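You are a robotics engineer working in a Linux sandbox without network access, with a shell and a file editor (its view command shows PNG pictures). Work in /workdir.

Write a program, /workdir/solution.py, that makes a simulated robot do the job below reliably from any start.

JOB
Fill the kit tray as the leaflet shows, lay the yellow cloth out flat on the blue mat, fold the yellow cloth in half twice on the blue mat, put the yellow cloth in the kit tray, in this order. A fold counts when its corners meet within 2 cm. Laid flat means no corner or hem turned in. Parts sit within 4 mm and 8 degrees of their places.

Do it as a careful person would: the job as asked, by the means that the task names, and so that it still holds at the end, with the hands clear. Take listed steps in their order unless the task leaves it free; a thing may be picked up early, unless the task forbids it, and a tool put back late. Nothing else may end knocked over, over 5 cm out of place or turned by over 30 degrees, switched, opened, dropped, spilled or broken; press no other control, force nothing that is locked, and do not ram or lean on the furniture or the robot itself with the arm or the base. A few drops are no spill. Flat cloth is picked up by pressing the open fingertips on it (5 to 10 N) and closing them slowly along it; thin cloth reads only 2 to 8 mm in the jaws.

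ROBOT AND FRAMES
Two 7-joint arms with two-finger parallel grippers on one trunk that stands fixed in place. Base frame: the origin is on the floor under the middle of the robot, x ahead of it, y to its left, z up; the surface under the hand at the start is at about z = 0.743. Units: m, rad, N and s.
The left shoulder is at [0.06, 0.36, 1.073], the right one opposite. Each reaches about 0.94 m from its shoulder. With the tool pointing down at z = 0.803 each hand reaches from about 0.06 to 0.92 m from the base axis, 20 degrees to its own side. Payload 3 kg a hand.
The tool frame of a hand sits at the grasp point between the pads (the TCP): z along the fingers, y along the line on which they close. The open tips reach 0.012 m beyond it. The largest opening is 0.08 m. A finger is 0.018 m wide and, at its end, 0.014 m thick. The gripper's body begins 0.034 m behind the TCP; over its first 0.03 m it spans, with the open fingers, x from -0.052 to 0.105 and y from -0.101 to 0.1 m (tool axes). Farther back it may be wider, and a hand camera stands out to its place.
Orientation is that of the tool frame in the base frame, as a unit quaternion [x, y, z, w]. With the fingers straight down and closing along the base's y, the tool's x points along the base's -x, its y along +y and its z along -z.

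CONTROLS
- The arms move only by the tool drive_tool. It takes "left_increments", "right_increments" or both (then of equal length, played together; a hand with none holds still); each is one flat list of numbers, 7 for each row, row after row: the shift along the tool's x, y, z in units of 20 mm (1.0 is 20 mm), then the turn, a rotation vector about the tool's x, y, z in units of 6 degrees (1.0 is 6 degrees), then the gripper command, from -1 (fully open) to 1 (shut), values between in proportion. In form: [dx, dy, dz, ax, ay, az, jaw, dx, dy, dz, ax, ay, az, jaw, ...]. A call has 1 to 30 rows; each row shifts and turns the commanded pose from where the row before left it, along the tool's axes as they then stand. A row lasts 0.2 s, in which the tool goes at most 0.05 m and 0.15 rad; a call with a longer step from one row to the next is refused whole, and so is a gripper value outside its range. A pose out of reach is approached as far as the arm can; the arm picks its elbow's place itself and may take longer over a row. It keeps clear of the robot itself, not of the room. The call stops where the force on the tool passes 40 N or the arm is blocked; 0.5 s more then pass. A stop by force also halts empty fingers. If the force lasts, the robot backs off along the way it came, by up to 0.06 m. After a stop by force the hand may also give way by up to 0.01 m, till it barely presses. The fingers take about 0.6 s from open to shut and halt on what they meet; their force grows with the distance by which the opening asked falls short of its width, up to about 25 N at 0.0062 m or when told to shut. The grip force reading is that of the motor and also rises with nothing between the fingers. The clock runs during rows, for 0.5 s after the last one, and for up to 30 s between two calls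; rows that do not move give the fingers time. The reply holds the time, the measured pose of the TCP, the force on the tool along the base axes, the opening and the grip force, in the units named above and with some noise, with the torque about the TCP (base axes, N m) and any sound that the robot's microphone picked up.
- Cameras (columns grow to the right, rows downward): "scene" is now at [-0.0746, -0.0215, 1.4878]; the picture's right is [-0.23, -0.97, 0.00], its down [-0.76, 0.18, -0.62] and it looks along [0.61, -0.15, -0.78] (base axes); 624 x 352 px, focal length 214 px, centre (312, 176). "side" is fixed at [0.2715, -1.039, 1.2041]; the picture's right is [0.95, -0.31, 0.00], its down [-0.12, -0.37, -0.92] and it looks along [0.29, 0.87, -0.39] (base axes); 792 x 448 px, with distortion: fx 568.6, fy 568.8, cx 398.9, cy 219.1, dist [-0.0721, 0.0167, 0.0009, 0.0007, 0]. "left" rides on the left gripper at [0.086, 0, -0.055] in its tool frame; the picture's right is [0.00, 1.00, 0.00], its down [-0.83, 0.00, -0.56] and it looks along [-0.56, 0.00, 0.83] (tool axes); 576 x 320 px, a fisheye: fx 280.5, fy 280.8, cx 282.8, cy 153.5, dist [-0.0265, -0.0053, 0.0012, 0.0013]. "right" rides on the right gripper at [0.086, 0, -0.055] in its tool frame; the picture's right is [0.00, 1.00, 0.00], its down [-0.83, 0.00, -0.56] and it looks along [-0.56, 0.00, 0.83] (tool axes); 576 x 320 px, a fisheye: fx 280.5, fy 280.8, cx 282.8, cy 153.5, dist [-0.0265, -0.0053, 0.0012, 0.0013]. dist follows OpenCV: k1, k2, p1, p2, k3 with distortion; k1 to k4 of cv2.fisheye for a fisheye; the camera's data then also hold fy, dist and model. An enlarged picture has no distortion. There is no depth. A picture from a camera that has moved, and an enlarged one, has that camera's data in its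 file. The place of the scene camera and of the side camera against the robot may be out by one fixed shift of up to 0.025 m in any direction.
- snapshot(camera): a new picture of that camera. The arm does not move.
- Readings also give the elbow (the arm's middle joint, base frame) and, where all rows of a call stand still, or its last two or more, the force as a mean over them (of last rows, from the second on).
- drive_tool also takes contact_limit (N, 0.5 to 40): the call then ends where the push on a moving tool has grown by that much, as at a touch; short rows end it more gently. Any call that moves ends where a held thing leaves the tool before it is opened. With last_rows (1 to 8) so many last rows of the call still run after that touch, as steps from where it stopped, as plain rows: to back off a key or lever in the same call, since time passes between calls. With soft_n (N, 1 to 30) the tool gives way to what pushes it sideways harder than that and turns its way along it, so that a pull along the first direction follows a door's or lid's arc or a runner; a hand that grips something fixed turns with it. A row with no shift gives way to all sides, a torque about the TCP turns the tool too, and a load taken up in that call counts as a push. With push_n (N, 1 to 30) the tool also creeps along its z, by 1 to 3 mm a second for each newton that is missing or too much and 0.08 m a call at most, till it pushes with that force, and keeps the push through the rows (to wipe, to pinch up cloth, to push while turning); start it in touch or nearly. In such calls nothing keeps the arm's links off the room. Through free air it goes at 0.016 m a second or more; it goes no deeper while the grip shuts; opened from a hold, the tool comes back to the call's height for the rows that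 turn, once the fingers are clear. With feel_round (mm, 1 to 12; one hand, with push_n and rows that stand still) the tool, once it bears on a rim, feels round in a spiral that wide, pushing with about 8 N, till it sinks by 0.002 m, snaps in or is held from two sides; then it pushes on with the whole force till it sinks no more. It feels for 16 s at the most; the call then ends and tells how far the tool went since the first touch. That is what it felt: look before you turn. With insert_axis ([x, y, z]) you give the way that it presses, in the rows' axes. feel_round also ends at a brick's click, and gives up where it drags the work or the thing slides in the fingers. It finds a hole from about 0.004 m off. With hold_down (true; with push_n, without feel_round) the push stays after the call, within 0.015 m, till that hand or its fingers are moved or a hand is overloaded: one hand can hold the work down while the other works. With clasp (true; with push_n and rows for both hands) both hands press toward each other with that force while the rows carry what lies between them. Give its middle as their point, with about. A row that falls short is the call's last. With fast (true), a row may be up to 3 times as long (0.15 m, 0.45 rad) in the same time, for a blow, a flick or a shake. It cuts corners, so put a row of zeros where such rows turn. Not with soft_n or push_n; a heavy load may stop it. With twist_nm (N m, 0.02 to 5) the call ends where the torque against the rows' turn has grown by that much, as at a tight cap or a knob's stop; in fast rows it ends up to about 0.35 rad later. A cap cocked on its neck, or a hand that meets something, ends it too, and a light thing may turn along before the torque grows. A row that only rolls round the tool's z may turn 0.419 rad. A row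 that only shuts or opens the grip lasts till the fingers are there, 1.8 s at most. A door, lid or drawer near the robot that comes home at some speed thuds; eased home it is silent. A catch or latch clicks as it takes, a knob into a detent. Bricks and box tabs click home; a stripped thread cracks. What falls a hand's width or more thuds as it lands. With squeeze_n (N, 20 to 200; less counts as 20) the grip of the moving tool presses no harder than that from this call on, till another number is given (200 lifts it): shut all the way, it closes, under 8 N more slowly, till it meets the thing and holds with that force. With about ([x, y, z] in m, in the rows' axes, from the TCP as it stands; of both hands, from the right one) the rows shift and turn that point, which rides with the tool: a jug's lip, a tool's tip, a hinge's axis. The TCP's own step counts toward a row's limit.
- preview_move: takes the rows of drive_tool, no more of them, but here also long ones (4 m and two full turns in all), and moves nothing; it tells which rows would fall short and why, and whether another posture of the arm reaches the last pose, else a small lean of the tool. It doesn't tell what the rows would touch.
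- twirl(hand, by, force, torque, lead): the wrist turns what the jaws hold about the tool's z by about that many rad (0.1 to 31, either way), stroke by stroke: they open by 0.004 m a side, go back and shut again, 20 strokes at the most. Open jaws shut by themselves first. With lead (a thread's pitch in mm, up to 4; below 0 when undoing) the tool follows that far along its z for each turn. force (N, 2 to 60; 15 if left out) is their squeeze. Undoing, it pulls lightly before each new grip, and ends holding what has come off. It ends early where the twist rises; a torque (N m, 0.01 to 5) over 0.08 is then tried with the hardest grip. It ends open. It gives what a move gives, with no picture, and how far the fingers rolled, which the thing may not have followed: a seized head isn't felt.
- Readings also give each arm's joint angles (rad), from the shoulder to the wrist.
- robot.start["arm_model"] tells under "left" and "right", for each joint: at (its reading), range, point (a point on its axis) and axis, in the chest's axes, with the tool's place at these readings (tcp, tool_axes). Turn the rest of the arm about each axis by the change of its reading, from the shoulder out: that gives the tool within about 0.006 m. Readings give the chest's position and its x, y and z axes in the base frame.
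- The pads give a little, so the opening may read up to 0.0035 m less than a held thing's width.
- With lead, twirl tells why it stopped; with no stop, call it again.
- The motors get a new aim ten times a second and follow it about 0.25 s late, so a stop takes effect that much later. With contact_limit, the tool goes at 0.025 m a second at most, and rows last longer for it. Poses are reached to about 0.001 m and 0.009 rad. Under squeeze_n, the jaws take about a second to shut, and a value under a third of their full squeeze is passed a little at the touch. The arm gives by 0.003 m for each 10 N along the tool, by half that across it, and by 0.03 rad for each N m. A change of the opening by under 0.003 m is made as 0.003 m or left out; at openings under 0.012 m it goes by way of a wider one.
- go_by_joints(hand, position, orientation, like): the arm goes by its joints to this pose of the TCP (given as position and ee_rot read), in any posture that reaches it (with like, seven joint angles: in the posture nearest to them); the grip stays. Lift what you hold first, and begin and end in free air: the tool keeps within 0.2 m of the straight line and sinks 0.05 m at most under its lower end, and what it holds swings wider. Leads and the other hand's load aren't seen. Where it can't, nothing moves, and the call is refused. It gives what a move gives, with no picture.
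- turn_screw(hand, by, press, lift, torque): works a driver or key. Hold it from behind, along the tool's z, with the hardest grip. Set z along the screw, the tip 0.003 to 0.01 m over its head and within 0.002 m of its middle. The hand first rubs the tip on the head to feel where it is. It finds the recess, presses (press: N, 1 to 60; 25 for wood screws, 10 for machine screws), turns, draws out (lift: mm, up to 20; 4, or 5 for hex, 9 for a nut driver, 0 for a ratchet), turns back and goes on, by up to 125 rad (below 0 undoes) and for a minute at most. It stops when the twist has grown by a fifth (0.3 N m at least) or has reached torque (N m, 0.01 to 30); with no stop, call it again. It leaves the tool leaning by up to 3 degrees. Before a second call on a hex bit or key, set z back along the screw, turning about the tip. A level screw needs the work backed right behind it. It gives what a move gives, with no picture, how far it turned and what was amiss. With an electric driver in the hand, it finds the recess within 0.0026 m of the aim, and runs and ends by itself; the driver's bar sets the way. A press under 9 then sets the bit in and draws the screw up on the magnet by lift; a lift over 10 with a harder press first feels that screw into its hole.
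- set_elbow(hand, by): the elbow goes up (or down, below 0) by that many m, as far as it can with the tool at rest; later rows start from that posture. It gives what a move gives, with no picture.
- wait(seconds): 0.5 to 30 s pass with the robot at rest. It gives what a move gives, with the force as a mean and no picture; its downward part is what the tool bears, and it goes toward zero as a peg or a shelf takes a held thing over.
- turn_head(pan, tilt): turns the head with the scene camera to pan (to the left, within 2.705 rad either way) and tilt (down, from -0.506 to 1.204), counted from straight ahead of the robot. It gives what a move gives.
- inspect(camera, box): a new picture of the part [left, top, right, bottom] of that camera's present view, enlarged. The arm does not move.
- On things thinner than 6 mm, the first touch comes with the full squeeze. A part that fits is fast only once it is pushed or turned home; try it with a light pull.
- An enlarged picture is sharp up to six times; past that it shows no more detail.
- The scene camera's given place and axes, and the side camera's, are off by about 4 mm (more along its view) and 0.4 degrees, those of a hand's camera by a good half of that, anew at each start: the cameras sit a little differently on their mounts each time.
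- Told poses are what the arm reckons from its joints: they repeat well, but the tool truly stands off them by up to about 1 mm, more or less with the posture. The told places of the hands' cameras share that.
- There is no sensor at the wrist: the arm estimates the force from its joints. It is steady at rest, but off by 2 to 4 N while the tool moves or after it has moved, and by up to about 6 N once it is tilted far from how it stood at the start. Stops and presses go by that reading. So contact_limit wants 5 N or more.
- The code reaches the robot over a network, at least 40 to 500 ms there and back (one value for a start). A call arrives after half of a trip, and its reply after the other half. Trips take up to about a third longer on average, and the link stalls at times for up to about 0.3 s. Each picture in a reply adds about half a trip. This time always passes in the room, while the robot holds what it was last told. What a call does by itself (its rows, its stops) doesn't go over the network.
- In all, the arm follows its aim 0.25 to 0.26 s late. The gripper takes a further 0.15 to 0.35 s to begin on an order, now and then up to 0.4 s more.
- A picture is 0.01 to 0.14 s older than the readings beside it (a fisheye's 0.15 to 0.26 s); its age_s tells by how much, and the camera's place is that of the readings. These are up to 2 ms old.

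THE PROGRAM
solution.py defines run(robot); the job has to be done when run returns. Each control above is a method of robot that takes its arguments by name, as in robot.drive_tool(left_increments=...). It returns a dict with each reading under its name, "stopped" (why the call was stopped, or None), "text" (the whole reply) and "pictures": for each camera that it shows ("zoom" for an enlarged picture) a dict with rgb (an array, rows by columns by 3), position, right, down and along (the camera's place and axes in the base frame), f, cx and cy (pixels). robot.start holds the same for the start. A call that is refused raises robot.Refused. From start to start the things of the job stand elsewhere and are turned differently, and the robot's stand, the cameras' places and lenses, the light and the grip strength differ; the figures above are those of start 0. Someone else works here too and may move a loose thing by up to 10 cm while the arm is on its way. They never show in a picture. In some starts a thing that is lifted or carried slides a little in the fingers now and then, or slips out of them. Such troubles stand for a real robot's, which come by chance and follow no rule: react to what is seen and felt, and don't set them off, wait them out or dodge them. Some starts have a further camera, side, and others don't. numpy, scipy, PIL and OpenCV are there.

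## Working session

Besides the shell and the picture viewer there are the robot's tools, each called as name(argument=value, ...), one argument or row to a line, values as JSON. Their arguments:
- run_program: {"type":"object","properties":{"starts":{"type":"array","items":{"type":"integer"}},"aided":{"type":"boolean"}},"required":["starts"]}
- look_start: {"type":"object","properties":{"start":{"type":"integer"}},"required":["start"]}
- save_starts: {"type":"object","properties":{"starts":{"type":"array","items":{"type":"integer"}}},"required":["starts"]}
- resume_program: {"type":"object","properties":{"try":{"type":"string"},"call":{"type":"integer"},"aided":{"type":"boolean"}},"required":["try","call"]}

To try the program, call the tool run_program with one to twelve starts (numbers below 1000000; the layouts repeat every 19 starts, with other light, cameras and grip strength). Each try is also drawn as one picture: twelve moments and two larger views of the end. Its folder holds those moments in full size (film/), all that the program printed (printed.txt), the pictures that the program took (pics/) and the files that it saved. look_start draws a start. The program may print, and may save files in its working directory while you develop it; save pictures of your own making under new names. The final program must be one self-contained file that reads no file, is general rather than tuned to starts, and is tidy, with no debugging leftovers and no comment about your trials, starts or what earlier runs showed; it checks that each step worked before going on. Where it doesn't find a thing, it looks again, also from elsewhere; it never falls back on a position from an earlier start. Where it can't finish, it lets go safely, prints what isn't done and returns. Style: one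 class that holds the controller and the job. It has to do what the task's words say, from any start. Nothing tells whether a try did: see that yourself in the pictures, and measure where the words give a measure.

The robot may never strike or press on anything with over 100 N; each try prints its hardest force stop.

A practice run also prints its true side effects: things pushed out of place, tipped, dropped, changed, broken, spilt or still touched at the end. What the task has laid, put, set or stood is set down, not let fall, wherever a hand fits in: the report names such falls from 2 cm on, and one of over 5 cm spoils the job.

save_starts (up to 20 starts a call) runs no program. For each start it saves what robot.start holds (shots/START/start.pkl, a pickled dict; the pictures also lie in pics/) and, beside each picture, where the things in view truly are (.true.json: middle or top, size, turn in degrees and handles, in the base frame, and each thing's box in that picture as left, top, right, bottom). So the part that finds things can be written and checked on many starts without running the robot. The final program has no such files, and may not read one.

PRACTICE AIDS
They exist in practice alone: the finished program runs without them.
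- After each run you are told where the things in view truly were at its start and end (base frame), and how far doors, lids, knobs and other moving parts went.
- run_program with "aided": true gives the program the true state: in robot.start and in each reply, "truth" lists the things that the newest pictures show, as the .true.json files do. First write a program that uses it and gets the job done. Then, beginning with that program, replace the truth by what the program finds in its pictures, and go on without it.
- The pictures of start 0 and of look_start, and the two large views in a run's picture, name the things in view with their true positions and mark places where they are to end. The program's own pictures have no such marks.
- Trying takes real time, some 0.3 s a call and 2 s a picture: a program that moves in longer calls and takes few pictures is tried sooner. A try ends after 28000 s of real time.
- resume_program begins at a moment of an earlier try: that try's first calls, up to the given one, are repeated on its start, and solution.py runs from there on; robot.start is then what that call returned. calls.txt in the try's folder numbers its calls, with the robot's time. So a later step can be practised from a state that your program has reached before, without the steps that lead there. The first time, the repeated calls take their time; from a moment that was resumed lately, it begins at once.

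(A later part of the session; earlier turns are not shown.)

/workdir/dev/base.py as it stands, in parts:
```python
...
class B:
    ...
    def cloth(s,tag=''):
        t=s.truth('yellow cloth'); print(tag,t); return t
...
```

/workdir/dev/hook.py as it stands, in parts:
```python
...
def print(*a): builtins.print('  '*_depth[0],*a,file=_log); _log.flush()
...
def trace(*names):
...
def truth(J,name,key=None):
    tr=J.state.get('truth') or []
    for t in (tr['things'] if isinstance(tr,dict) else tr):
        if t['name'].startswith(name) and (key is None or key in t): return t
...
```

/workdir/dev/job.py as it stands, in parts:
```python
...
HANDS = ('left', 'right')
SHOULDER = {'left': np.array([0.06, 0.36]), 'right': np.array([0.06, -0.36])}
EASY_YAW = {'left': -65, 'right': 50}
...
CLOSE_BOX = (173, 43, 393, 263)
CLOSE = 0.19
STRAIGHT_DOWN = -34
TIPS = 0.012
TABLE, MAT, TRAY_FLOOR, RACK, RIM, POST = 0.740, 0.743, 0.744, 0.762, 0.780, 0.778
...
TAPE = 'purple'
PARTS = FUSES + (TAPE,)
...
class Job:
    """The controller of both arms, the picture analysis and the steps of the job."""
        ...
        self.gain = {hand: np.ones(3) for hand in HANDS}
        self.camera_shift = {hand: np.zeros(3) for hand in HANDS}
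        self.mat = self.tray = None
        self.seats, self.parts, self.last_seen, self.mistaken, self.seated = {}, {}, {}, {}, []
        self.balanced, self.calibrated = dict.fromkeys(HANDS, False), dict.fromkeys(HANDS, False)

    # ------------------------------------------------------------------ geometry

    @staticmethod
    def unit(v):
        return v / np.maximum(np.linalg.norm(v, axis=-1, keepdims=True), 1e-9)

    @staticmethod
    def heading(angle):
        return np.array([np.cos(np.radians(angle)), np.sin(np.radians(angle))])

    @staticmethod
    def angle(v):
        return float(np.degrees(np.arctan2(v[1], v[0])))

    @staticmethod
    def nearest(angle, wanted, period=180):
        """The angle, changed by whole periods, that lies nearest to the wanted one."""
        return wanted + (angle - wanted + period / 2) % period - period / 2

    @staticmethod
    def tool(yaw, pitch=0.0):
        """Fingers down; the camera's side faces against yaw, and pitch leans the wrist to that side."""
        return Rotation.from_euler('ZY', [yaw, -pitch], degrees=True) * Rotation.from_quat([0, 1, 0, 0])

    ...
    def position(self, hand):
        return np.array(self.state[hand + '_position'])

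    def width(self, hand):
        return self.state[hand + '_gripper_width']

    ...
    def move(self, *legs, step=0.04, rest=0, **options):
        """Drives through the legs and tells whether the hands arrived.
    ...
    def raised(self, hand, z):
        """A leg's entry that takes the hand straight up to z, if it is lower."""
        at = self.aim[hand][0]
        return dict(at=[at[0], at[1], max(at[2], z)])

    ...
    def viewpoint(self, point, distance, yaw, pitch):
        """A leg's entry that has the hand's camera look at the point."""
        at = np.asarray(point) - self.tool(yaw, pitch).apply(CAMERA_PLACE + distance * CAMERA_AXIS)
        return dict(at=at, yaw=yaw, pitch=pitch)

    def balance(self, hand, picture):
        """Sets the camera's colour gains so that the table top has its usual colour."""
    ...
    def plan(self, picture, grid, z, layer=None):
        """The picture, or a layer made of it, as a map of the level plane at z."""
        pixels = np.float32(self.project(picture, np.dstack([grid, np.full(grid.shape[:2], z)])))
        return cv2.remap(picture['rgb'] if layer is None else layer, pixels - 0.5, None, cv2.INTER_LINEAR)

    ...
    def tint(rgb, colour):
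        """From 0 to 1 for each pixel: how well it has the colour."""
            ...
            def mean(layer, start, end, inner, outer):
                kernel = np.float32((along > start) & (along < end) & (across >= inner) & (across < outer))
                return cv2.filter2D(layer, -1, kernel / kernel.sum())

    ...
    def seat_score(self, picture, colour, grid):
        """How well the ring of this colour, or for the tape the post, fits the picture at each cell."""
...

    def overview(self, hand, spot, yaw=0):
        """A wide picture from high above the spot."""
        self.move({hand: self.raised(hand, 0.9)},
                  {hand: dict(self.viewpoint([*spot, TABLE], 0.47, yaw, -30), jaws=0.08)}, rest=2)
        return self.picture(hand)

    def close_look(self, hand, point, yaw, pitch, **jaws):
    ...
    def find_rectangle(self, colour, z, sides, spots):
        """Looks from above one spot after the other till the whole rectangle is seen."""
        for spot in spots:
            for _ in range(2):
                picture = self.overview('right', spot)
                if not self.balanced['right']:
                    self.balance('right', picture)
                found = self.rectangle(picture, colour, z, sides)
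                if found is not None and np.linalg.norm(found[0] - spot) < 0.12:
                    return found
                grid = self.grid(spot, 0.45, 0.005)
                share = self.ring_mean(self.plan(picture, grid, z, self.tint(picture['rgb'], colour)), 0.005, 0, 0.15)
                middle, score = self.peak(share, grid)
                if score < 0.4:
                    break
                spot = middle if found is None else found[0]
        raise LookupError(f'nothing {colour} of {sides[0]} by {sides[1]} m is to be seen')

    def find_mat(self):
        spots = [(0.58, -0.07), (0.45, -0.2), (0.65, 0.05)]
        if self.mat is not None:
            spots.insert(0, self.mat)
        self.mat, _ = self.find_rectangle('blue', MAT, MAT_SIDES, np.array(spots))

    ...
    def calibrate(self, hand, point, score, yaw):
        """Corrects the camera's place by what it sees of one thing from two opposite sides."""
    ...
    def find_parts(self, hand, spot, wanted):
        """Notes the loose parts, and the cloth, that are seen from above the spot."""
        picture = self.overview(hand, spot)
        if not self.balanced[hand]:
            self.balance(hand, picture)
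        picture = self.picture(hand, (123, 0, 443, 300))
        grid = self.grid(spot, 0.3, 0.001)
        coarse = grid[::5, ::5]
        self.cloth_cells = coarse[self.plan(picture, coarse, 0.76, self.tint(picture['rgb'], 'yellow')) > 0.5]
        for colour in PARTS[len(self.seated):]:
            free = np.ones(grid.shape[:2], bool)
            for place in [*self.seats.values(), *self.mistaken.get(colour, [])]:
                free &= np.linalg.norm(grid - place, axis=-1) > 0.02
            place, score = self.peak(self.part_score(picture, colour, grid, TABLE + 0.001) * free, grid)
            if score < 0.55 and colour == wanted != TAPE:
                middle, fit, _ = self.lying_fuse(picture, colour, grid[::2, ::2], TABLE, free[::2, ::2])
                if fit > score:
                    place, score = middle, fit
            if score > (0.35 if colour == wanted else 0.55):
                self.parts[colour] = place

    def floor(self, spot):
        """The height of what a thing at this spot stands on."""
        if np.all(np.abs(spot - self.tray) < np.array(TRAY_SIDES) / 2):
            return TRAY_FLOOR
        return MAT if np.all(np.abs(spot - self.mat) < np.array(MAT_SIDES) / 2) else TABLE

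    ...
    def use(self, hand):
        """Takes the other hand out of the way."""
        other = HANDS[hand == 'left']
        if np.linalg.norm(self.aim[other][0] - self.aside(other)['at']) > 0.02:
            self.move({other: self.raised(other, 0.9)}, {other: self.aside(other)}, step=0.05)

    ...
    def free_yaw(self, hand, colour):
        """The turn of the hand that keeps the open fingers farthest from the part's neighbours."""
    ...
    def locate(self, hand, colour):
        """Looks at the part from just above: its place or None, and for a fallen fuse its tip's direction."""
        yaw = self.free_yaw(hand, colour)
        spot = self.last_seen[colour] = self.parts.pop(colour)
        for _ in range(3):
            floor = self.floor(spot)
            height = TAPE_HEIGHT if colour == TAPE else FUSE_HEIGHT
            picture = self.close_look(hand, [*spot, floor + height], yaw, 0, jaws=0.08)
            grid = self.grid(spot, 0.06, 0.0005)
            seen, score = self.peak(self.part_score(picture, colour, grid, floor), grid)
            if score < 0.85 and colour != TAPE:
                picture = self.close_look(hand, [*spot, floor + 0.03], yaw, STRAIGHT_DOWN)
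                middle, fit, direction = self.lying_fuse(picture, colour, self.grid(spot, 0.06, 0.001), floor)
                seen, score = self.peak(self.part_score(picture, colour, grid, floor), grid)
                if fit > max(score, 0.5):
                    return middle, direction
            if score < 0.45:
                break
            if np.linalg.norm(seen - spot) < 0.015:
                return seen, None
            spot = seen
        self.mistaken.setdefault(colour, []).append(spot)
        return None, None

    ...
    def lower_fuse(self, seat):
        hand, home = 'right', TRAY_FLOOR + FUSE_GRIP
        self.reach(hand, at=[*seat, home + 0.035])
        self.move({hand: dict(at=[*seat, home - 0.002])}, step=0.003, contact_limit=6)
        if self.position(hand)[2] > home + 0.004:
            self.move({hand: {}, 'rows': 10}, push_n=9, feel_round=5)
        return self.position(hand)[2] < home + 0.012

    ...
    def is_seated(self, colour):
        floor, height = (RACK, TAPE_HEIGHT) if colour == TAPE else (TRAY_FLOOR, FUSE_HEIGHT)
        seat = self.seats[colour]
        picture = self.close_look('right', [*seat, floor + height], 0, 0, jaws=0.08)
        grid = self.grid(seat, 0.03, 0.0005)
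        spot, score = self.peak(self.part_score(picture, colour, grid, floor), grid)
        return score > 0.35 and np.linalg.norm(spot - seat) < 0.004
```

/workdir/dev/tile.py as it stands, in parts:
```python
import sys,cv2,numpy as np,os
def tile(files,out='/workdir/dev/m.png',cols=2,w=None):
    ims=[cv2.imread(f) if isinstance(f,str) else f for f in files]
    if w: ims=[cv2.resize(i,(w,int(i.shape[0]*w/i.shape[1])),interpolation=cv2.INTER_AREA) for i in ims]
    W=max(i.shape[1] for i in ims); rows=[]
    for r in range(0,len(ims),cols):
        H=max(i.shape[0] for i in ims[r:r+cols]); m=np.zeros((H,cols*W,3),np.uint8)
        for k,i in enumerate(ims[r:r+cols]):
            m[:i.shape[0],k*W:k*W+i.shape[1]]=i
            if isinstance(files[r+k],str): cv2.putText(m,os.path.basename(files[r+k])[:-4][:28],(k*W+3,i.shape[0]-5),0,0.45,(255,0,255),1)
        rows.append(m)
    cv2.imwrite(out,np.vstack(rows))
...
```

```bash
cd /workdir; python3 - <<'EOF'
s=open('/workdir/dev/job.py').read()
s=s.replace("if self.position(hand)[2] > home + 0.004:","if self.position(hand)[2] > home + 0.011:")
s=s.replace("np.linalg.norm(spot - seat) < 0.004","np.linalg.norm(spot - seat) < 0.009")
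s=s.replace('''    def overview(self, hand, spot, yaw=0):
        """A wide picture from high above the spot."""
        self.move({hand: self.raised(hand, 0.9)},
                  {hand: dict(self.viewpoint([*spot, TABLE], 0.47, yaw, -30), jaws=0.08)}, rest=2)
        return self.picture(hand)
''','''    @staticmethod
    def steepest(hand, spot, near, far):
        """The pitch that has the camera look down on the spot as steeply as the arm's reach allows."""
        return float(np.interp(np.linalg.norm(spot[:2] - SHOULDER[hand]), [near, far], [-30, -4]))

    def overview(self, hand, spot, box=None, distance=0.47):
        """A picture from high above the spot."""
        view = self.viewpoint([*spot, TABLE], distance, 0, self.steepest(hand, spot, 1.07 - distance, 0.82))
        self.move({hand: self.raised(hand, 0.9)}, {hand: dict(view, jaws=0.08)}, step=0.05, rest=2)
        picture = self.picture(hand, box)
        if not self.balanced[hand]:
            self.balance(hand, picture)
        return picture
''')
s=s.replace("""                if not self.balanced['right']:
                    self.balance('right', picture)
""","")
s=s.replace("""        picture = self.overview(hand, spot)
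        if not self.balanced[hand]:
            self.balance(hand, picture)
        picture = self.picture(hand, (123, 0, 443, 300))
""","""        picture = self.overview(hand, spot, (123, 0, 443, 300))
""")
s=s.replace("[*spot, floor + 0.03], yaw, STRAIGHT_DOWN)","[*spot, floor + 0.03], yaw, self.steepest(hand, spot, 0.64, 0.8))")
s=s.replace("CLOSE = 0.19\n","CLOTH_BOX = (110, 0, 456, 250)\nCLOSE = 0.19\n")
s=s.replace("RELAY =","SIDE = 0.30\nCLOTH_TOP = MAT + 0.002\nTOUCH = 0.7565\nRELAY =")
open('/workdir/dev/job.py','w').write(s)
EOF
cat > dev/cloth.py <<'EOF'

    # ------------------------------------------------------------------ seeing the cloth

    def outline(self, picture, centre):
        """The cloth's outline as points 2 mm apart, anticlockwise; None where no cloth is seen."""
        grid = self.grid(centre, 0.38, 0.001)
        mask = np.uint8(self.plan(picture, grid, CLOTH_TOP, self.tint(picture['rgb'], 'yellow')) > 0.5)
        mask = cv2.morphologyEx(cv2.morphologyEx(mask, cv2.MORPH_CLOSE, np.ones((3, 3))), cv2.MORPH_OPEN, np.ones((3, 3)))
        contours = cv2.findContours(mask, cv2.RETR_EXTERNAL, cv2.CHAIN_APPROX_NONE)[0]
        cells = max(contours, key=cv2.contourArea)[:, 0] if contours else None
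        if cells is None or cv2.contourArea(cells) < 3000:
            return None
        points = grid[cells[:, 1], cells[:, 0]]
        points = sum(np.roll(points, k, axis=0) for k in range(-2, 3)) / 5
        points = np.vstack([points, points[:1]])
        run = np.r_[0, np.cumsum(np.linalg.norm(np.diff(points, axis=0), axis=1))]
        points = np.stack([np.interp(np.arange(0, run[-1], 0.002), run, column) for column in points.T], 1)
        return points if cv2.contourArea(np.float32(points), True) > 0 else points[::-1]

    def see_cloth(self, hand='right', offset=(0.04, 0)):
        spot = self.mat + offset
        return self.outline(self.overview(hand, spot, CLOTH_BOX, 0.52), spot)

    def corner(self, outline, i, span=15):
        """At point i of the outline: the ways along it, forward and back, and the way between them."""
        ahead, back = (self.unit(outline[(i + k) % len(outline)] - outline[i]) for k in (span, -span))
        return ahead, back, self.heading(self.angle(ahead - back) + 90)

    # ------------------------------------------------------------------ handling the cloth

    def holds_cloth(self, *hands):
        return all(self.opening[hand] == 0 and self.width(hand) > 0.0008 for hand in hands)

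    def pinch(self, grips, jaws=0.04, push=7, lean=0):
        """Presses open fingertips on the cloth and closes them; grips gives each hand its spot and yaw."""
        def leg(rise, **more):
            return {hand: dict(at=[*spot, TOUCH - MAT + self.floor(spot) + rise], yaw=yaw, pitch=lean, **more)
                    for hand, (spot, yaw) in grips.items()}

        self.move({hand: self.raised(hand, 0.84) for hand in grips}, leg(0.09, jaws=jaws), leg(0.03), step=0.05)
        self.move(dict(leg(0.012), step=0.01), dict(leg(0.003), step=0.004))
        still = {hand: {} for hand in grips}
        self.move(dict(still, rows=6), {hand: dict(jaws=0.0) for hand in grips}, rest=3, push_n=push)
        self.move({hand: self.raised(hand, TOUCH + 0.03) for hand in grips}, step=0.015)
        return self.holds_cloth(*grips)

    def release(self, *hands, jaws=0.035):
        self.move({hand: dict(jaws=jaws) for hand in hands}, rest=1)
        self.move({hand: self.raised(hand, 0.85) for hand in hands}, step=0.025)

    def pair(self, middle, apart, z, direction=90, **more):
        """A leg for both hands side by side; direction is the way from the right one to the left one."""
        half = self.heading(direction) * apart / 2
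        return {'left': dict(at=[*middle + half, z], yaw=direction - 180, **more),
                'right': dict(at=[*middle - half, z], yaw=direction, **more)}

    def apart(self):
        return float(np.linalg.norm(self.aim['left'][0] - self.aim['right'][0]))

    def grab_heap(self, outline):
        """Takes the bunched cloth with the left hand, near the end that lies toward the mat."""
        middle = outline.mean(axis=0)
        along = np.linalg.svd(outline - middle, full_matrices=False)[2][0]
        yaw = self.nearest(self.angle(along), EASY_YAW['left'])
        self.move({'left': dict(at=[*middle, 0.87], yaw=yaw, pitch=0, jaws=0.055)},
                  {'left': dict(at=[*middle, self.floor(middle) + 0.03]), 'step': 0.02}, {'left': dict(jaws=0.0)}, rest=2)
        self.move({'left': self.raised('left', 0.85)})
        return self.holds_cloth('left')

    def trail(self):
        """Lets the cloth hang from the left hand and draws it out over the mat, to the left."""
        x, y = self.mat + [-0.09, 0]
        self.move({'left': self.raised('left', 0.95)}, {'left': dict(at=[x, y - 0.05, 1.2])}, rest=2)
        self.move({'left': dict(at=[x, y - 0.05, 1.16])}, {'left': dict(at=[x, y + 0.22, 0.83])},
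                  {'left': dict(at=[x, y + 0.30, 0.775])}, step=0.03)
        return self.holds_cloth('left')

    def hang_taut(self, middle, z, limit):
        """Lifts the cloth in both hands and draws them apart till it is just taut."""
        apart = max(self.apart() - 0.03, 0.14)
        self.move({hand: self.raised(hand, 0.9) for hand in HANDS}, self.pair(middle, apart, z, pitch=0), rest=2)
        if not self.holds_cloth(*HANDS):
            return None
        if not self.move(self.pair(middle, max(limit, apart), z), step=0.003, contact_limit=5):
            self.move(self.pair(middle, self.apart() - 0.016, z))
        return self.apart() if self.holds_cloth(*HANDS) else None

    def lay(self, end, way, apart, length, z):
        """Draws the hanging cloth out over the mat, along x, till the hands are at the end."""
        arc = ((length + 0.03, length + 0.015), (length - 0.03, length - 0.015), (0.05, 0.04), (0, z - TOUCH))
        self.move(*[self.pair(end - [way * back, 0], apart, TOUCH + rise) for back, rise in arc], step=0.03)
        return self.holds_cloth(*HANDS)

    def unfold(self):
        self.use('left')
        outline = self.see_cloth('left', (0.1, 0.3))
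        self.grab_heap(outline)
        self.trail()
        self.release('left', jaws=0.06)
        self.use('right')
        outline = self.see_cloth(offset=(0, 0.08))
        self.use('left')
        i = int(np.argmin(outline[:, 1]))
        inward = self.corner(outline, i)[2]
        if not self.pinch({'left': (outline[i] + 0.025 * inward, self.nearest(self.angle(inward) + 90, -20))}, 0.045):
            return False
        self.trail()
        outline = self.see_cloth(offset=(0, 0.03))
        held = self.position('left')[:2]
        reach = np.linalg.norm(outline - held, axis=1)
        i = int(np.argmax(reach * (outline[:, 1] < held[1])))
        j = max((i + 35) % len(outline), (i - 35) % len(outline), key=lambda j: reach[j])
        inward = self.corner(outline, j, 5)[2]
        if not self.pinch({'right': (outline[j] + 0.016 * inward, self.nearest(self.angle(inward) + 90, 50))}):
            return False
        apart = self.hang_taut(self.mat + [0.04, 0.04], 1.05, 0.40)
        if apart is None or not self.lay(self.mat + [-0.15, 0.04], -1, apart, 0.25, 0.775):
            return False
        self.release('right')
        outline = self.see_cloth()
        held = self.position('left')[:2]
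        i = int(np.argmax(outline[:, 0]))
        ahead, back, inward = self.corner(outline, i)
        if not self.pinch({'right': (outline[i] + 0.025 * inward, self.nearest(self.angle(ahead) + 90, 50))}):
            return False
        apart = self.hang_taut(self.mat + [0.04, 0.02], 1.08, 0.28)
        if apart is None or not self.lay(self.mat + [-0.16, 0.02], -1, apart, 0.29, 0.763):
            return False
        self.release(*HANDS)
        return True

    def corners(self, outline):
        """The outline's points that stand out most to the near right, far right, far left and near left."""
        turn = self.nearest(cv2.minAreaRect(np.float32(outline))[2], 0, 90)
        return [int(np.argmax(outline @ self.heading(turn + angle))) for angle in (-135, -45, 45, 135)]

    def relay(self, outline, way, side_inset=0.022, hem_inset=0.014):
        """Lifts the cloth by its two far (way 1) or near (way -1) corners and draws it out anew."""
        right, left = outline[self.corners(outline)][[1, 2] if way > 0 else [0, 3]]
        direction = self.angle(left - right)
        along, inward = self.heading(direction), self.heading(direction + 90 * way)
        grips = {'left': (left - side_inset * along + hem_inset * inward, direction - 180),
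                 'right': (right + side_inset * along + hem_inset * inward, direction)}
        if not self.pinch(grips, 0.035):
            return False
        end = self.mat + [0.135 * way - 0.025, 0.02]
        apart = self.hang_taut(end - [0.24 * way, 0], 1.08, SIDE - 2 * side_inset - 0.005)
        if apart is None or not self.lay(end, way, apart, 0.29, 0.761):
            return False
        self.release(*HANDS)
        return True

    def smooth(self, outline, way, drag=0.02, inset=0.016):
        """Presses on the two far or near corners and wipes them outward and apart."""
        right, left = outline[self.corners(outline)][[1, 2] if way > 0 else [0, 3]]
        direction = self.angle(left - right)
        out = self.heading(direction - 90 * way)
        middle, apart = (left + right) / 2 - inset * out, np.linalg.norm(left - right) - 2 * inset
        wide = SIDE - inset
        self.move({hand: self.raised(hand, 0.83) for hand in HANDS}, self.pair(middle, apart, 0.83, direction, pitch=0, jaws=0.0),
                  self.pair(middle, apart, TOUCH + 0.025, direction), step=0.05)
        self.move(dict(self.pair(middle, apart, TOUCH + 0.01, direction), step=0.01), self.pair(middle, apart, TOUCH + 0.001, direction), step=0.004)
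        self.move({'left': {}, 'right': {}, 'rows': 5}, self.pair(middle + drag * out, (apart + wide) / 2, TOUCH + 0.001, direction),
                  self.pair(middle + drag * out, wide, TOUCH + 0.001, direction), step=0.004, push_n=6)
        self.move({hand: self.raised(hand, 0.83) for hand in HANDS})
EOF
cat > dev/chook.py <<'EOF'

Job.nv=0; Job.tag=''
def spread(t):
    k=np.array(t['own_corners'])[:,:2]; D=np.linalg.norm(k[:,None]-k[None],axis=2)
    return [round(D[i,j]*1000) for i,j in((0,1),(2,3),(1,2),(0,3),(0,2),(1,3))]
_outline=Job.outline
def outline(self,pic,centre,*a,**k):
    r=_outline(self,pic,centre,*a,**k); t=truth(self,'yellow cloth'); c=self.mat+[0,0.04] if abs(centre[1]-self.mat[1])<0.2 else centre
    self.dc=c; g=self.grid(c,0.27,0.001); im=np.ascontiguousarray(np.uint8(np.clip(self.plan(pic,g,CLOTH_TOP),0,255))[::-1,::-1,::-1])
    if t:
        for i,kk in enumerate(t['own_corners']): q=px(self,kk); cv2.circle(im,q,4,(0,0,255),1); cv2.putText(im,str(i),(q[0]+6,q[1]),0,0.9,(0,0,255),2)
    area=0 if r is None else cv2.contourArea(np.float32(r))/0.09
    self.nv+=1; cv2.putText(im,f"{self.nv} {self.tag} {area:.2f}",(5,32),0,1.1,(255,255,255),2); self.im=im; cv2.imwrite(f'v{self.nv:02d}.png',im)
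    print(f'VIEW {self.nv} {self.tag} c={self.ncall} area {area:.3f}',t and (t['lies_open'],spread(t),t['top_z'],t['own_corners']))
    pickle.dump(dict(outline=r,truth=t,mat=self.mat,pic={**pic,'rgb':np.uint8(np.clip(pic['rgb'],0,255))}),open(f'o{self.nv:02d}.pkl','wb'))
    return r
Job.outline=outline
def px(J,k): return (int((J.dc[1]+0.27-k[1])*1000),int((J.dc[0]+0.27-k[0])*1000))
_pinch=Job.pinch
def pinch(self,grips,jaws=0.04,*a,**k):
    if self.nv:
        for h,(p,yaw) in grips.items(): d=self.heading(yaw+90)*jaws/2; cv2.line(self.im,px(self,p-d),px(self,p+d),(0,255,0),3)
        cv2.imwrite(f'v{self.nv:02d}.png',self.im)
    r=_pinch(self,grips,jaws,*a,**k); print('pinch ->',r,[self.width(h) for h in grips]); return r
Job.pinch=pinch
def clear_parts(J):
    P=[truth(J,c+(' tape' if c==TAPE else ' service')) for c in PARTS]
    J.use('right'); J.find_mat(); J.tray=J.mat+[-0.03,-0.345]; J.seats={'yellow':J.tray+[0.11,-0.0145]}
    J.calibrate('right',[*J.seats['yellow'],RACK],lambda p,g:J.seat_score(p,'yellow',g),90); J.use('left')
    J.cloth_cells=np.zeros((0,2)); J.parts={c:np.array(t['centre'][:2]) for c,t in zip(PARTS,P) if t}
    for i,c in enumerate(list(J.parts)):
        p=J.parts[c]; yaw=J.free_yaw('left',c); del J.parts[c]; z=0.76 if c==TAPE else 0.774; q=J.mat+[-0.17+0.06*i,0.64]
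        L=lambda p,z,**k:{'left':dict(at=[*p,z],**k)}
        J.move(L(p,0.86,yaw=yaw,pitch=0,jaws=0.08 if c==TAPE else 0.044),dict(L(p,z),step=0.03),{'left':dict(jaws=0)},step=0.05,rest=2)
        J.move(L(p,0.85),L(q,0.85,yaw=-90),L(q,z+0.006),{'left':dict(jaws=0.08)},L(q,0.87),step=0.05)
    print('STATE',dict(mat=J.mat.tolist(),shift=J.camera_shift['right'].tolist(),gain=J.gain['right'].tolist()))
def restore(J,st):
    J.mat=np.array(st['mat']); J.tray=J.mat+[-0.03,-0.345]; J.tray_turn=0; J.camera_shift['right']=np.array(st['shift']); J.gain['right']=np.array(st['gain']); J.balanced['right']=True
EOF
cat > dev/mk.sh <<'EOF'
cd /workdir/dev; cat job.py cloth.py hook.py chook.py $1.py > /workdir/solution.py; python3 -m py_compile /workdir/solution.py
EOF
cat > dev/d2.py <<'EOF'
trace('unfold','relay','smooth','hang_taut','lay','trail','grab_heap')
def dev(J):
    clear_parts(J)
    ok=J.unfold(); J.release(*HANDS); J.use('right'); J.tag='T1'; o=J.see_cloth()
    if not ok: return
    J.relay(o,1); J.release(*HANDS); J.use('right'); J.tag='T2'; o=J.see_cloth()
    J.smooth(o,-1); J.use('right'); J.tag='S1'; o=J.see_cloth()
    J.smooth(o,1); J.use('right'); J.tag='S2'; o=J.see_cloth()
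EOF
cat > dev/sheet.py <<'EOF'
import sys,glob,cv2,numpy as np,re
run=sys.argv[1]; w=int(sys.argv[2]); sel=sys.argv[3] if len(sys.argv)>3 else ':'; per=int(sys.argv[4]) if len(sys.argv)>4 else 1
only=sys.argv[5].split(',') if len(sys.argv)>5 else None
rows=[]
for d in sorted(glob.glob(f'/workdir/runs/{run}_start*'),key=lambda d:int(d.split('start')[-1])):
    if only and d.split('start')[-1] not in only: continue
    fs=sorted(glob.glob(d+'/v*.png'))
    fs=eval(f'fs[{sel}]') if ':' in sel else [fs[int(i)] for i in sel.split(',') if -len(fs)<=int(i)<len(fs)]
    ims=[cv2.resize(cv2.imread(f),(w,w),interpolation=cv2.INTER_AREA) for f in fs] or [np.zeros((w,w,3),np.uint8)]
    cv2.putText(ims[0],d.split('start')[-1],(3,w-6),0,0.6,(255,0,255),2); rows.append(np.hstack(ims))
W=max(r.shape[1] for r in rows); rows=[np.pad(r,((0,2),(0,W-r.shape[1]+4),(0,0))) for r in rows]
rows+=[np.zeros_like(rows[0])]*(-len(rows)%per)
cv2.imwrite('/workdir/dev/m.png',np.vstack([np.hstack(rows[i:i+per]) for i in range(0,len(rows),per)]))
EOF
sh dev/mk.sh d2
```

```text
(no output)
```

run_program(
  starts=[0,1,2,3,7,9,14,15],
  aided=true,
)

```text
start 0: the program ran to its end; ended at 186 s after 63 calls; force stops 0; side effects: none; picture: runs/024_start0/film.png
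truly, at the start (base frame, m): green service fuse middle [0.41, 0.199, 0.765], turned 63.0 degrees; red service fuse middle [0.522, 0.177, 0.765], turned 118.0 degrees; blue service fuse middle [0.424, 0.317, 0.765], turned -141.0 degrees; yellow service fuse middle [0.505, 0.12, 0.765], turned -28.0 degrees; purple tape roll middle [0.525, 0.256, 0.749], turned 45.0 degrees; yellow cloth middle [0.716, 0.13, 0.76], its own corners [[0.717, 0.244, 0.742], [0.683, 0.173, 0.741], [0.669, -0.004, 0.744], [0.754, 0.129, 0.755]], 22% lying open; blue mat top [0.61, -0.12, 0.743], turned -90.0 degrees; kit tray top [0.54, -0.465, 0.744], turned -90.0 degrees; kit tray middle [0.58, -0.465, 0.76], turned -90.0 degrees
truly, at the end (base frame, m): green service fuse middle [0.608, 0.519, 0.765], turned -4.0 degrees; red service fuse middle [0.55, 0.519, 0.765], turned 47.0 degrees; blue service fuse middle [0.49, 0.518, 0.765], turned 136.0 degrees; yellow service fuse middle [0.429, 0.518, 0.765], turned -45.0 degrees; purple tape roll middle [0.678, 0.518, 0.749], turned -33.0 degrees; yellow cloth middle [0.661, 0.013, 0.762], its own corners [[0.699, 0.023, 0.744], [0.709, 0.104, 0.741], [0.6, -0.042, 0.744], [0.636, 0.01, 0.744]], 25% lying open; blue mat top [0.61, -0.12, 0.743], turned -90.0 degrees; kit tray top [0.54, -0.465, 0.744], turned -90.0 degrees

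start 1: the program ran to its end; ended at 292 s after 94 calls; force stops 0; side effects: none; picture: runs/024_start1/film.png
truly, at the start (base frame, m): green service fuse middle [0.555, 0.367, 0.765], turned 113.0 degrees; red service fuse middle [0.491, 0.33, 0.765], turned 99.0 degrees; blue service fuse middle [0.611, 0.164, 0.765], turned -81.0 degrees; yellow service fuse middle [0.492, 0.249, 0.765], turned -9.0 degrees; purple tape roll middle [0.579, 0.275, 0.749], turned 74.0 degrees; yellow cloth middle [0.803, 0.257, 0.758], its own corners [[0.84, 0.346, 0.741], [0.787, 0.277, 0.741], [0.7, 0.188, 0.741], [0.892, 0.2, 0.742]], 26% lying open; blue mat top [0.66, -0.07, 0.743], turned -90.0 degrees; kit tray top [0.59, -0.415, 0.744], turned -90.0 degrees; kit tray middle [0.63, -0.415, 0.76], turned -90.0 degrees
truly, at the end (base frame, m): green service fuse middle [0.665, 0.566, 0.765], turned 21.0 degrees; red service fuse middle [0.591, 0.527, 0.765], turned 26.0 degrees; blue service fuse middle [0.55, 0.567, 0.765], turned -152.0 degrees; yellow service fuse middle [0.483, 0.567, 0.765], turned -66.0 degrees; purple tape roll middle [0.73, 0.566, 0.749], turned -8.0 degrees; yellow cloth middle [0.665, -0.064, 0.75], its own corners [[0.738, -0.195, 0.756], [0.629, 0.021, 0.758], [0.534, 0.023, 0.744], [0.764, -0.139, 0.744]], 35% lying open; blue mat top [0.66, -0.07, 0.743], turned -90.0 degrees; kit tray top [0.59, -0.415, 0.744], turned -90.0 degrees

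start 2: the program ran to its end; ended at 143 s after 48 calls; force stops 0; side effects: sk cloth is still touched; picture: runs/024_start2/film.png
truly, at the start (base frame, m): green service fuse middle [0.355, 0.205, 0.765], turned 42.0 degrees; red service fuse middle [0.437, 0.375, 0.765], turned 46.0 degrees; blue service fuse middle [0.3, 0.24, 0.765], turned -159.0 degrees; yellow service fuse middle [0.319, 0.287, 0.765], turned 104.0 degrees; purple tape roll middle [0.479, 0.29, 0.749], turned -55.0 degrees; yellow cloth middle [0.579, 0.257, 0.757], its own corners [[0.622, 0.357, 0.741], [0.572, 0.292, 0.74], [0.484, 0.179, 0.744], [0.62, 0.238, 0.743]], 20% lying open; blue mat top [0.51, -0.02, 0.743], turned -90.0 degrees; kit tray top [0.44, -0.365, 0.744], turned -90.0 degrees
truly, at the end (base frame, m): green service fuse middle [0.518, 0.621, 0.765], turned -19.0 degrees; red service fuse middle [0.452, 0.619, 0.765], turned -46.0 degrees; blue service fuse middle [0.3, 0.24, 0.765], turned -159.0 degrees; yellow service fuse middle [0.34, 0.618, 0.765], turned -31.0 degrees; purple tape roll middle [0.487, 0.322, 0.749], turned -66.0 degrees; yellow cloth middle [0.425, 0.195, 0.755], its own corners [[0.308, 0.079, 0.748], [0.407, 0.243, 0.762], [0.409, 0.267, 0.75], [0.487, 0.166, 0.744]], 38% lying open; blue mat top [0.51, -0.02, 0.743], turned -90.0 degrees; kit tray top [0.44, -0.365, 0.744], turned -90.0 degrees

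start 3: the program ran to its end; ended at 149 s after 48 calls; force stops 0; side effects: none; picture: runs/024_start3/film.png
truly, at the start (base frame, m): green service fuse middle [0.536, 0.388, 0.765], turned -107.0 degrees; red service fuse middle [0.542, 0.439, 0.765], turned 121.0 degrees; blue service fuse middle [0.452, 0.457, 0.765], turned 46.0 degrees; yellow service fuse middle [0.427, 0.223, 0.765], turned 49.0 degrees; purple tape roll middle [0.519, 0.29, 0.749], turned 51.0 degrees; yellow cloth middle [0.706, 0.253, 0.758], its own corners [[0.742, 0.346, 0.741], [0.7, 0.27, 0.741], [0.62, 0.17, 0.744], [0.647, 0.289, 0.741]], 24% lying open; blue mat top [0.61, -0.02, 0.743], turned -90.0 degrees; kit tray top [0.54, -0.365, 0.744], turned -90.0 degrees; kit tray middle [0.58, -0.365, 0.76], turned -90.0 degrees
truly, at the end (base frame, m): green service fuse middle [0.61, 0.623, 0.765], turned 159.0 degrees; red service fuse middle [0.553, 0.622, 0.765], turned -30.0 degrees; blue service fuse middle [0.49, 0.624, 0.765], turned -57.0 degrees; yellow service fuse middle [0.431, 0.623, 0.765], turned -19.0 degrees; purple tape roll middle [0.679, 0.623, 0.749], turned -31.0 degrees; yellow cloth middle [0.485, 0.154, 0.755], its own corners [[0.385, 0.089, 0.741], [0.509, 0.267, 0.759], [0.569, 0.13, 0.748], [0.524, 0.008, 0.744]], 45% lying open; blue mat top [0.61, -0.02, 0.743], turned -90.0 degrees; kit tray top [0.54, -0.365, 0.744], turned -90.0 degrees

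start 7: the program ran to its end; ended at 285 s after 97 calls; force stops 0; side effects: none; picture: runs/024_start7/film.png
truly, at the start (base frame, m): green service fuse middle [0.37, 0.237, 0.765], turned 173.0 degrees; red service fuse middle [0.402, 0.105, 0.765], turned 164.0 degrees; blue service fuse middle [0.452, 0.141, 0.765], turned -154.0 degrees; yellow service fuse middle [0.472, 0.047, 0.765], turned -91.0 degrees; purple tape roll middle [0.557, 0.17, 0.749], turned -172.0 degrees; yellow cloth middle [0.681, 0.112, 0.759], its own corners [[0.714, 0.197, 0.741], [0.679, 0.109, 0.74], [0.588, 0.018, 0.744], [0.622, 0.169, 0.742]], 25% lying open; blue mat top [0.56, -0.17, 0.743], turned -90.0 degrees; kit tray top [0.49, -0.515, 0.744], turned -90.0 degrees; service kit leaflet middle [0.968, -0.365, 0.873], turned -96.0 degrees; kit tray middle [0.53, -0.515, 0.76], turned -90.0 degrees
truly, at the end (base frame, m): green service fuse middle [0.549, 0.471, 0.751], turned 89.0 degrees; red service fuse middle [0.497, 0.469, 0.765], turned 109.0 degrees; blue service fuse middle [0.443, 0.47, 0.765], turned 114.0 degrees; yellow service fuse middle [0.382, 0.47, 0.765], turned -142.0 degrees; purple tape roll middle [0.63, 0.471, 0.749], turned 121.0 degrees; yellow cloth middle [0.631, -0.104, 0.749], its own corners [[0.556, -0.052, 0.762], [0.686, -0.015, 0.75], [0.636, -0.259, 0.744], [0.472, -0.148, 0.744]], 52% lying open; blue mat top [0.56, -0.17, 0.743], turned -90.0 degrees; kit tray top [0.49, -0.515, 0.744], turned -90.0 degrees

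start 9: the program ran to its end; ended at 164 s after 48 calls; force stops 0; side effects: none; picture: runs/024_start9/film.png
truly, at the start (base frame, m): green service fuse middle [0.479, 0.261, 0.765], turned -166.0 degrees; red service fuse middle [0.541, 0.485, 0.765], turned -65.0 degrees; blue service fuse middle [0.476, 0.374, 0.765], turned -56.0 degrees; yellow service fuse middle [0.426, 0.331, 0.765], turned 90.0 degrees; purple tape roll middle [0.379, 0.45, 0.749], turned 112.0 degrees; yellow cloth middle [0.679, 0.313, 0.76], its own corners [[0.693, 0.427, 0.741], [0.664, 0.343, 0.741], [0.627, 0.194, 0.744], [0.613, 0.242, 0.741]], 22% lying open; blue mat top [0.56, 0.03, 0.743], turned -90.0 degrees; kit tray top [0.49, -0.315, 0.744], turned -90.0 degrees; kit tray middle [0.53, -0.315, 0.76], turned -90.0 degrees
truly, at the end (base frame, m): green service fuse middle [0.561, 0.674, 0.765], turned 116.0 degrees; red service fuse middle [0.505, 0.673, 0.765], turned -168.0 degrees; blue service fuse middle [0.445, 0.674, 0.765], turned -148.0 degrees; yellow service fuse middle [0.385, 0.673, 0.765], turned 5.0 degrees; purple tape roll middle [0.631, 0.675, 0.749], turned 7.0 degrees; yellow cloth middle [0.441, 0.245, 0.753], its own corners [[0.474, 0.166, 0.744], [0.479, 0.097, 0.744], [0.5, 0.278, 0.741], [0.402, 0.342, 0.785]], 30% lying open; blue mat top [0.56, 0.03, 0.743], turned -90.0 degrees; kit tray top [0.49, -0.315, 0.744], turned -90.0 degrees

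start 14: the program ran to its end; ended at 272 s after 95 calls; force stops 0; side effects: none; picture: runs/024_start14/film.png
truly, at the start (base frame, m): green service fuse middle [0.336, 0.154, 0.765], turned 149.0 degrees; red service fuse middle [0.286, 0.209, 0.765], turned -110.0 degrees; blue service fuse middle [0.436, 0.285, 0.765], turned -32.0 degrees; yellow service fuse middle [0.267, 0.127, 0.765], turned 150.0 degrees; purple tape roll middle [0.411, 0.202, 0.749], turned -94.0 degrees; yellow cloth middle [0.585, 0.233, 0.759], its own corners [[0.637, 0.33, 0.741], [0.594, 0.263, 0.74], [0.512, 0.119, 0.741], [0.492, 0.223, 0.741]], 24% lying open; blue mat top [0.46, -0.12, 0.743], turned -90.0 degrees; kit tray top [0.39, -0.465, 0.744], turned -90.0 degrees; service kit leaflet middle [0.838, -0.326, 0.873], turned -79.0 degrees; kit tray middle [0.43, -0.465, 0.76], turned -90.0 degrees
truly, at the end (base frame, m): green service fuse middle [0.473, 0.522, 0.765], turned 96.0 degrees; red service fuse middle [0.285, 0.195, 0.765], turned -112.0 degrees; blue service fuse middle [0.356, 0.519, 0.765], turned -109.0 degrees; yellow service fuse middle [0.348, 0.221, 0.751], turned 176.0 degrees; purple tape roll middle [0.543, 0.522, 0.749], turned -163.0 degrees; yellow cloth middle [0.448, -0.123, 0.748], its own corners [[0.569, -0.154, 0.745], [0.613, -0.069, 0.744], [0.348, 0.04, 0.748], [0.314, -0.166, 0.744]], 62% lying open; blue mat top [0.46, -0.12, 0.743], turned -90.0 degrees; kit tray top [0.39, -0.465, 0.744], turned -90.0 degrees

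start 15: the program ran to its end; ended at 142 s after 48 calls; force stops 0; side effects: none; picture: runs/024_start15/film.png
truly, at the start (base frame, m): green service fuse middle [0.674, 0.309, 0.765], turned 35.0 degrees; red service fuse middle [0.527, 0.264, 0.765], turned 65.0 degrees; blue service fuse middle [0.563, 0.342, 0.765], turned -23.0 degrees; yellow service fuse middle [0.568, 0.479, 0.765], turned -172.0 degrees; purple tape roll middle [0.603, 0.266, 0.749], turned -117.0 degrees; yellow cloth middle [0.792, 0.292, 0.759], its own corners [[0.838, 0.385, 0.741], [0.802, 0.308, 0.74], [0.694, 0.208, 0.741], [0.843, 0.267, 0.741]], 22% lying open; blue mat top [0.66, -0.02, 0.743], turned -90.0 degrees; kit tray top [0.59, -0.365, 0.744], turned -90.0 degrees; kit tray middle [0.63, -0.365, 0.76], turned -90.0 degrees
truly, at the end (base frame, m): green service fuse middle [0.656, 0.616, 0.765], turned -50.0 degrees; red service fuse middle [0.599, 0.617, 0.765], turned -16.0 degrees; blue service fuse middle [0.541, 0.616, 0.765], turned -110.0 degrees; yellow service fuse middle [0.48, 0.616, 0.765], turned 84.0 degrees; purple tape roll middle [0.727, 0.615, 0.749], turned 163.0 degrees; yellow cloth middle [0.565, 0.181, 0.752], its own corners [[0.455, 0.055, 0.744], [0.528, 0.305, 0.743], [0.549, 0.311, 0.741], [0.62, 0.123, 0.747]], 37% lying open; blue mat top [0.66, -0.02, 0.743], turned -90.0 degrees; kit tray top [0.59, -0.365, 0.744], turned -90.0 degrees
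```

```bash
cd /workdir; tail -qn1 runs/024_*/log.txt; python3 dev/sheet.py 024 200
```

```text
 end t 186.2 calls 63 real 290
 end t 291.2 calls 94 real 463
 end t 271.3 calls 95 real 399
 end t 142.1 calls 48 real 198
 end t 142.8 calls 48 real 216
 end t 149.0 calls 48 real 174
 end t 285.1 calls 97 real 441
 end t 163.0 calls 48 real 206
```

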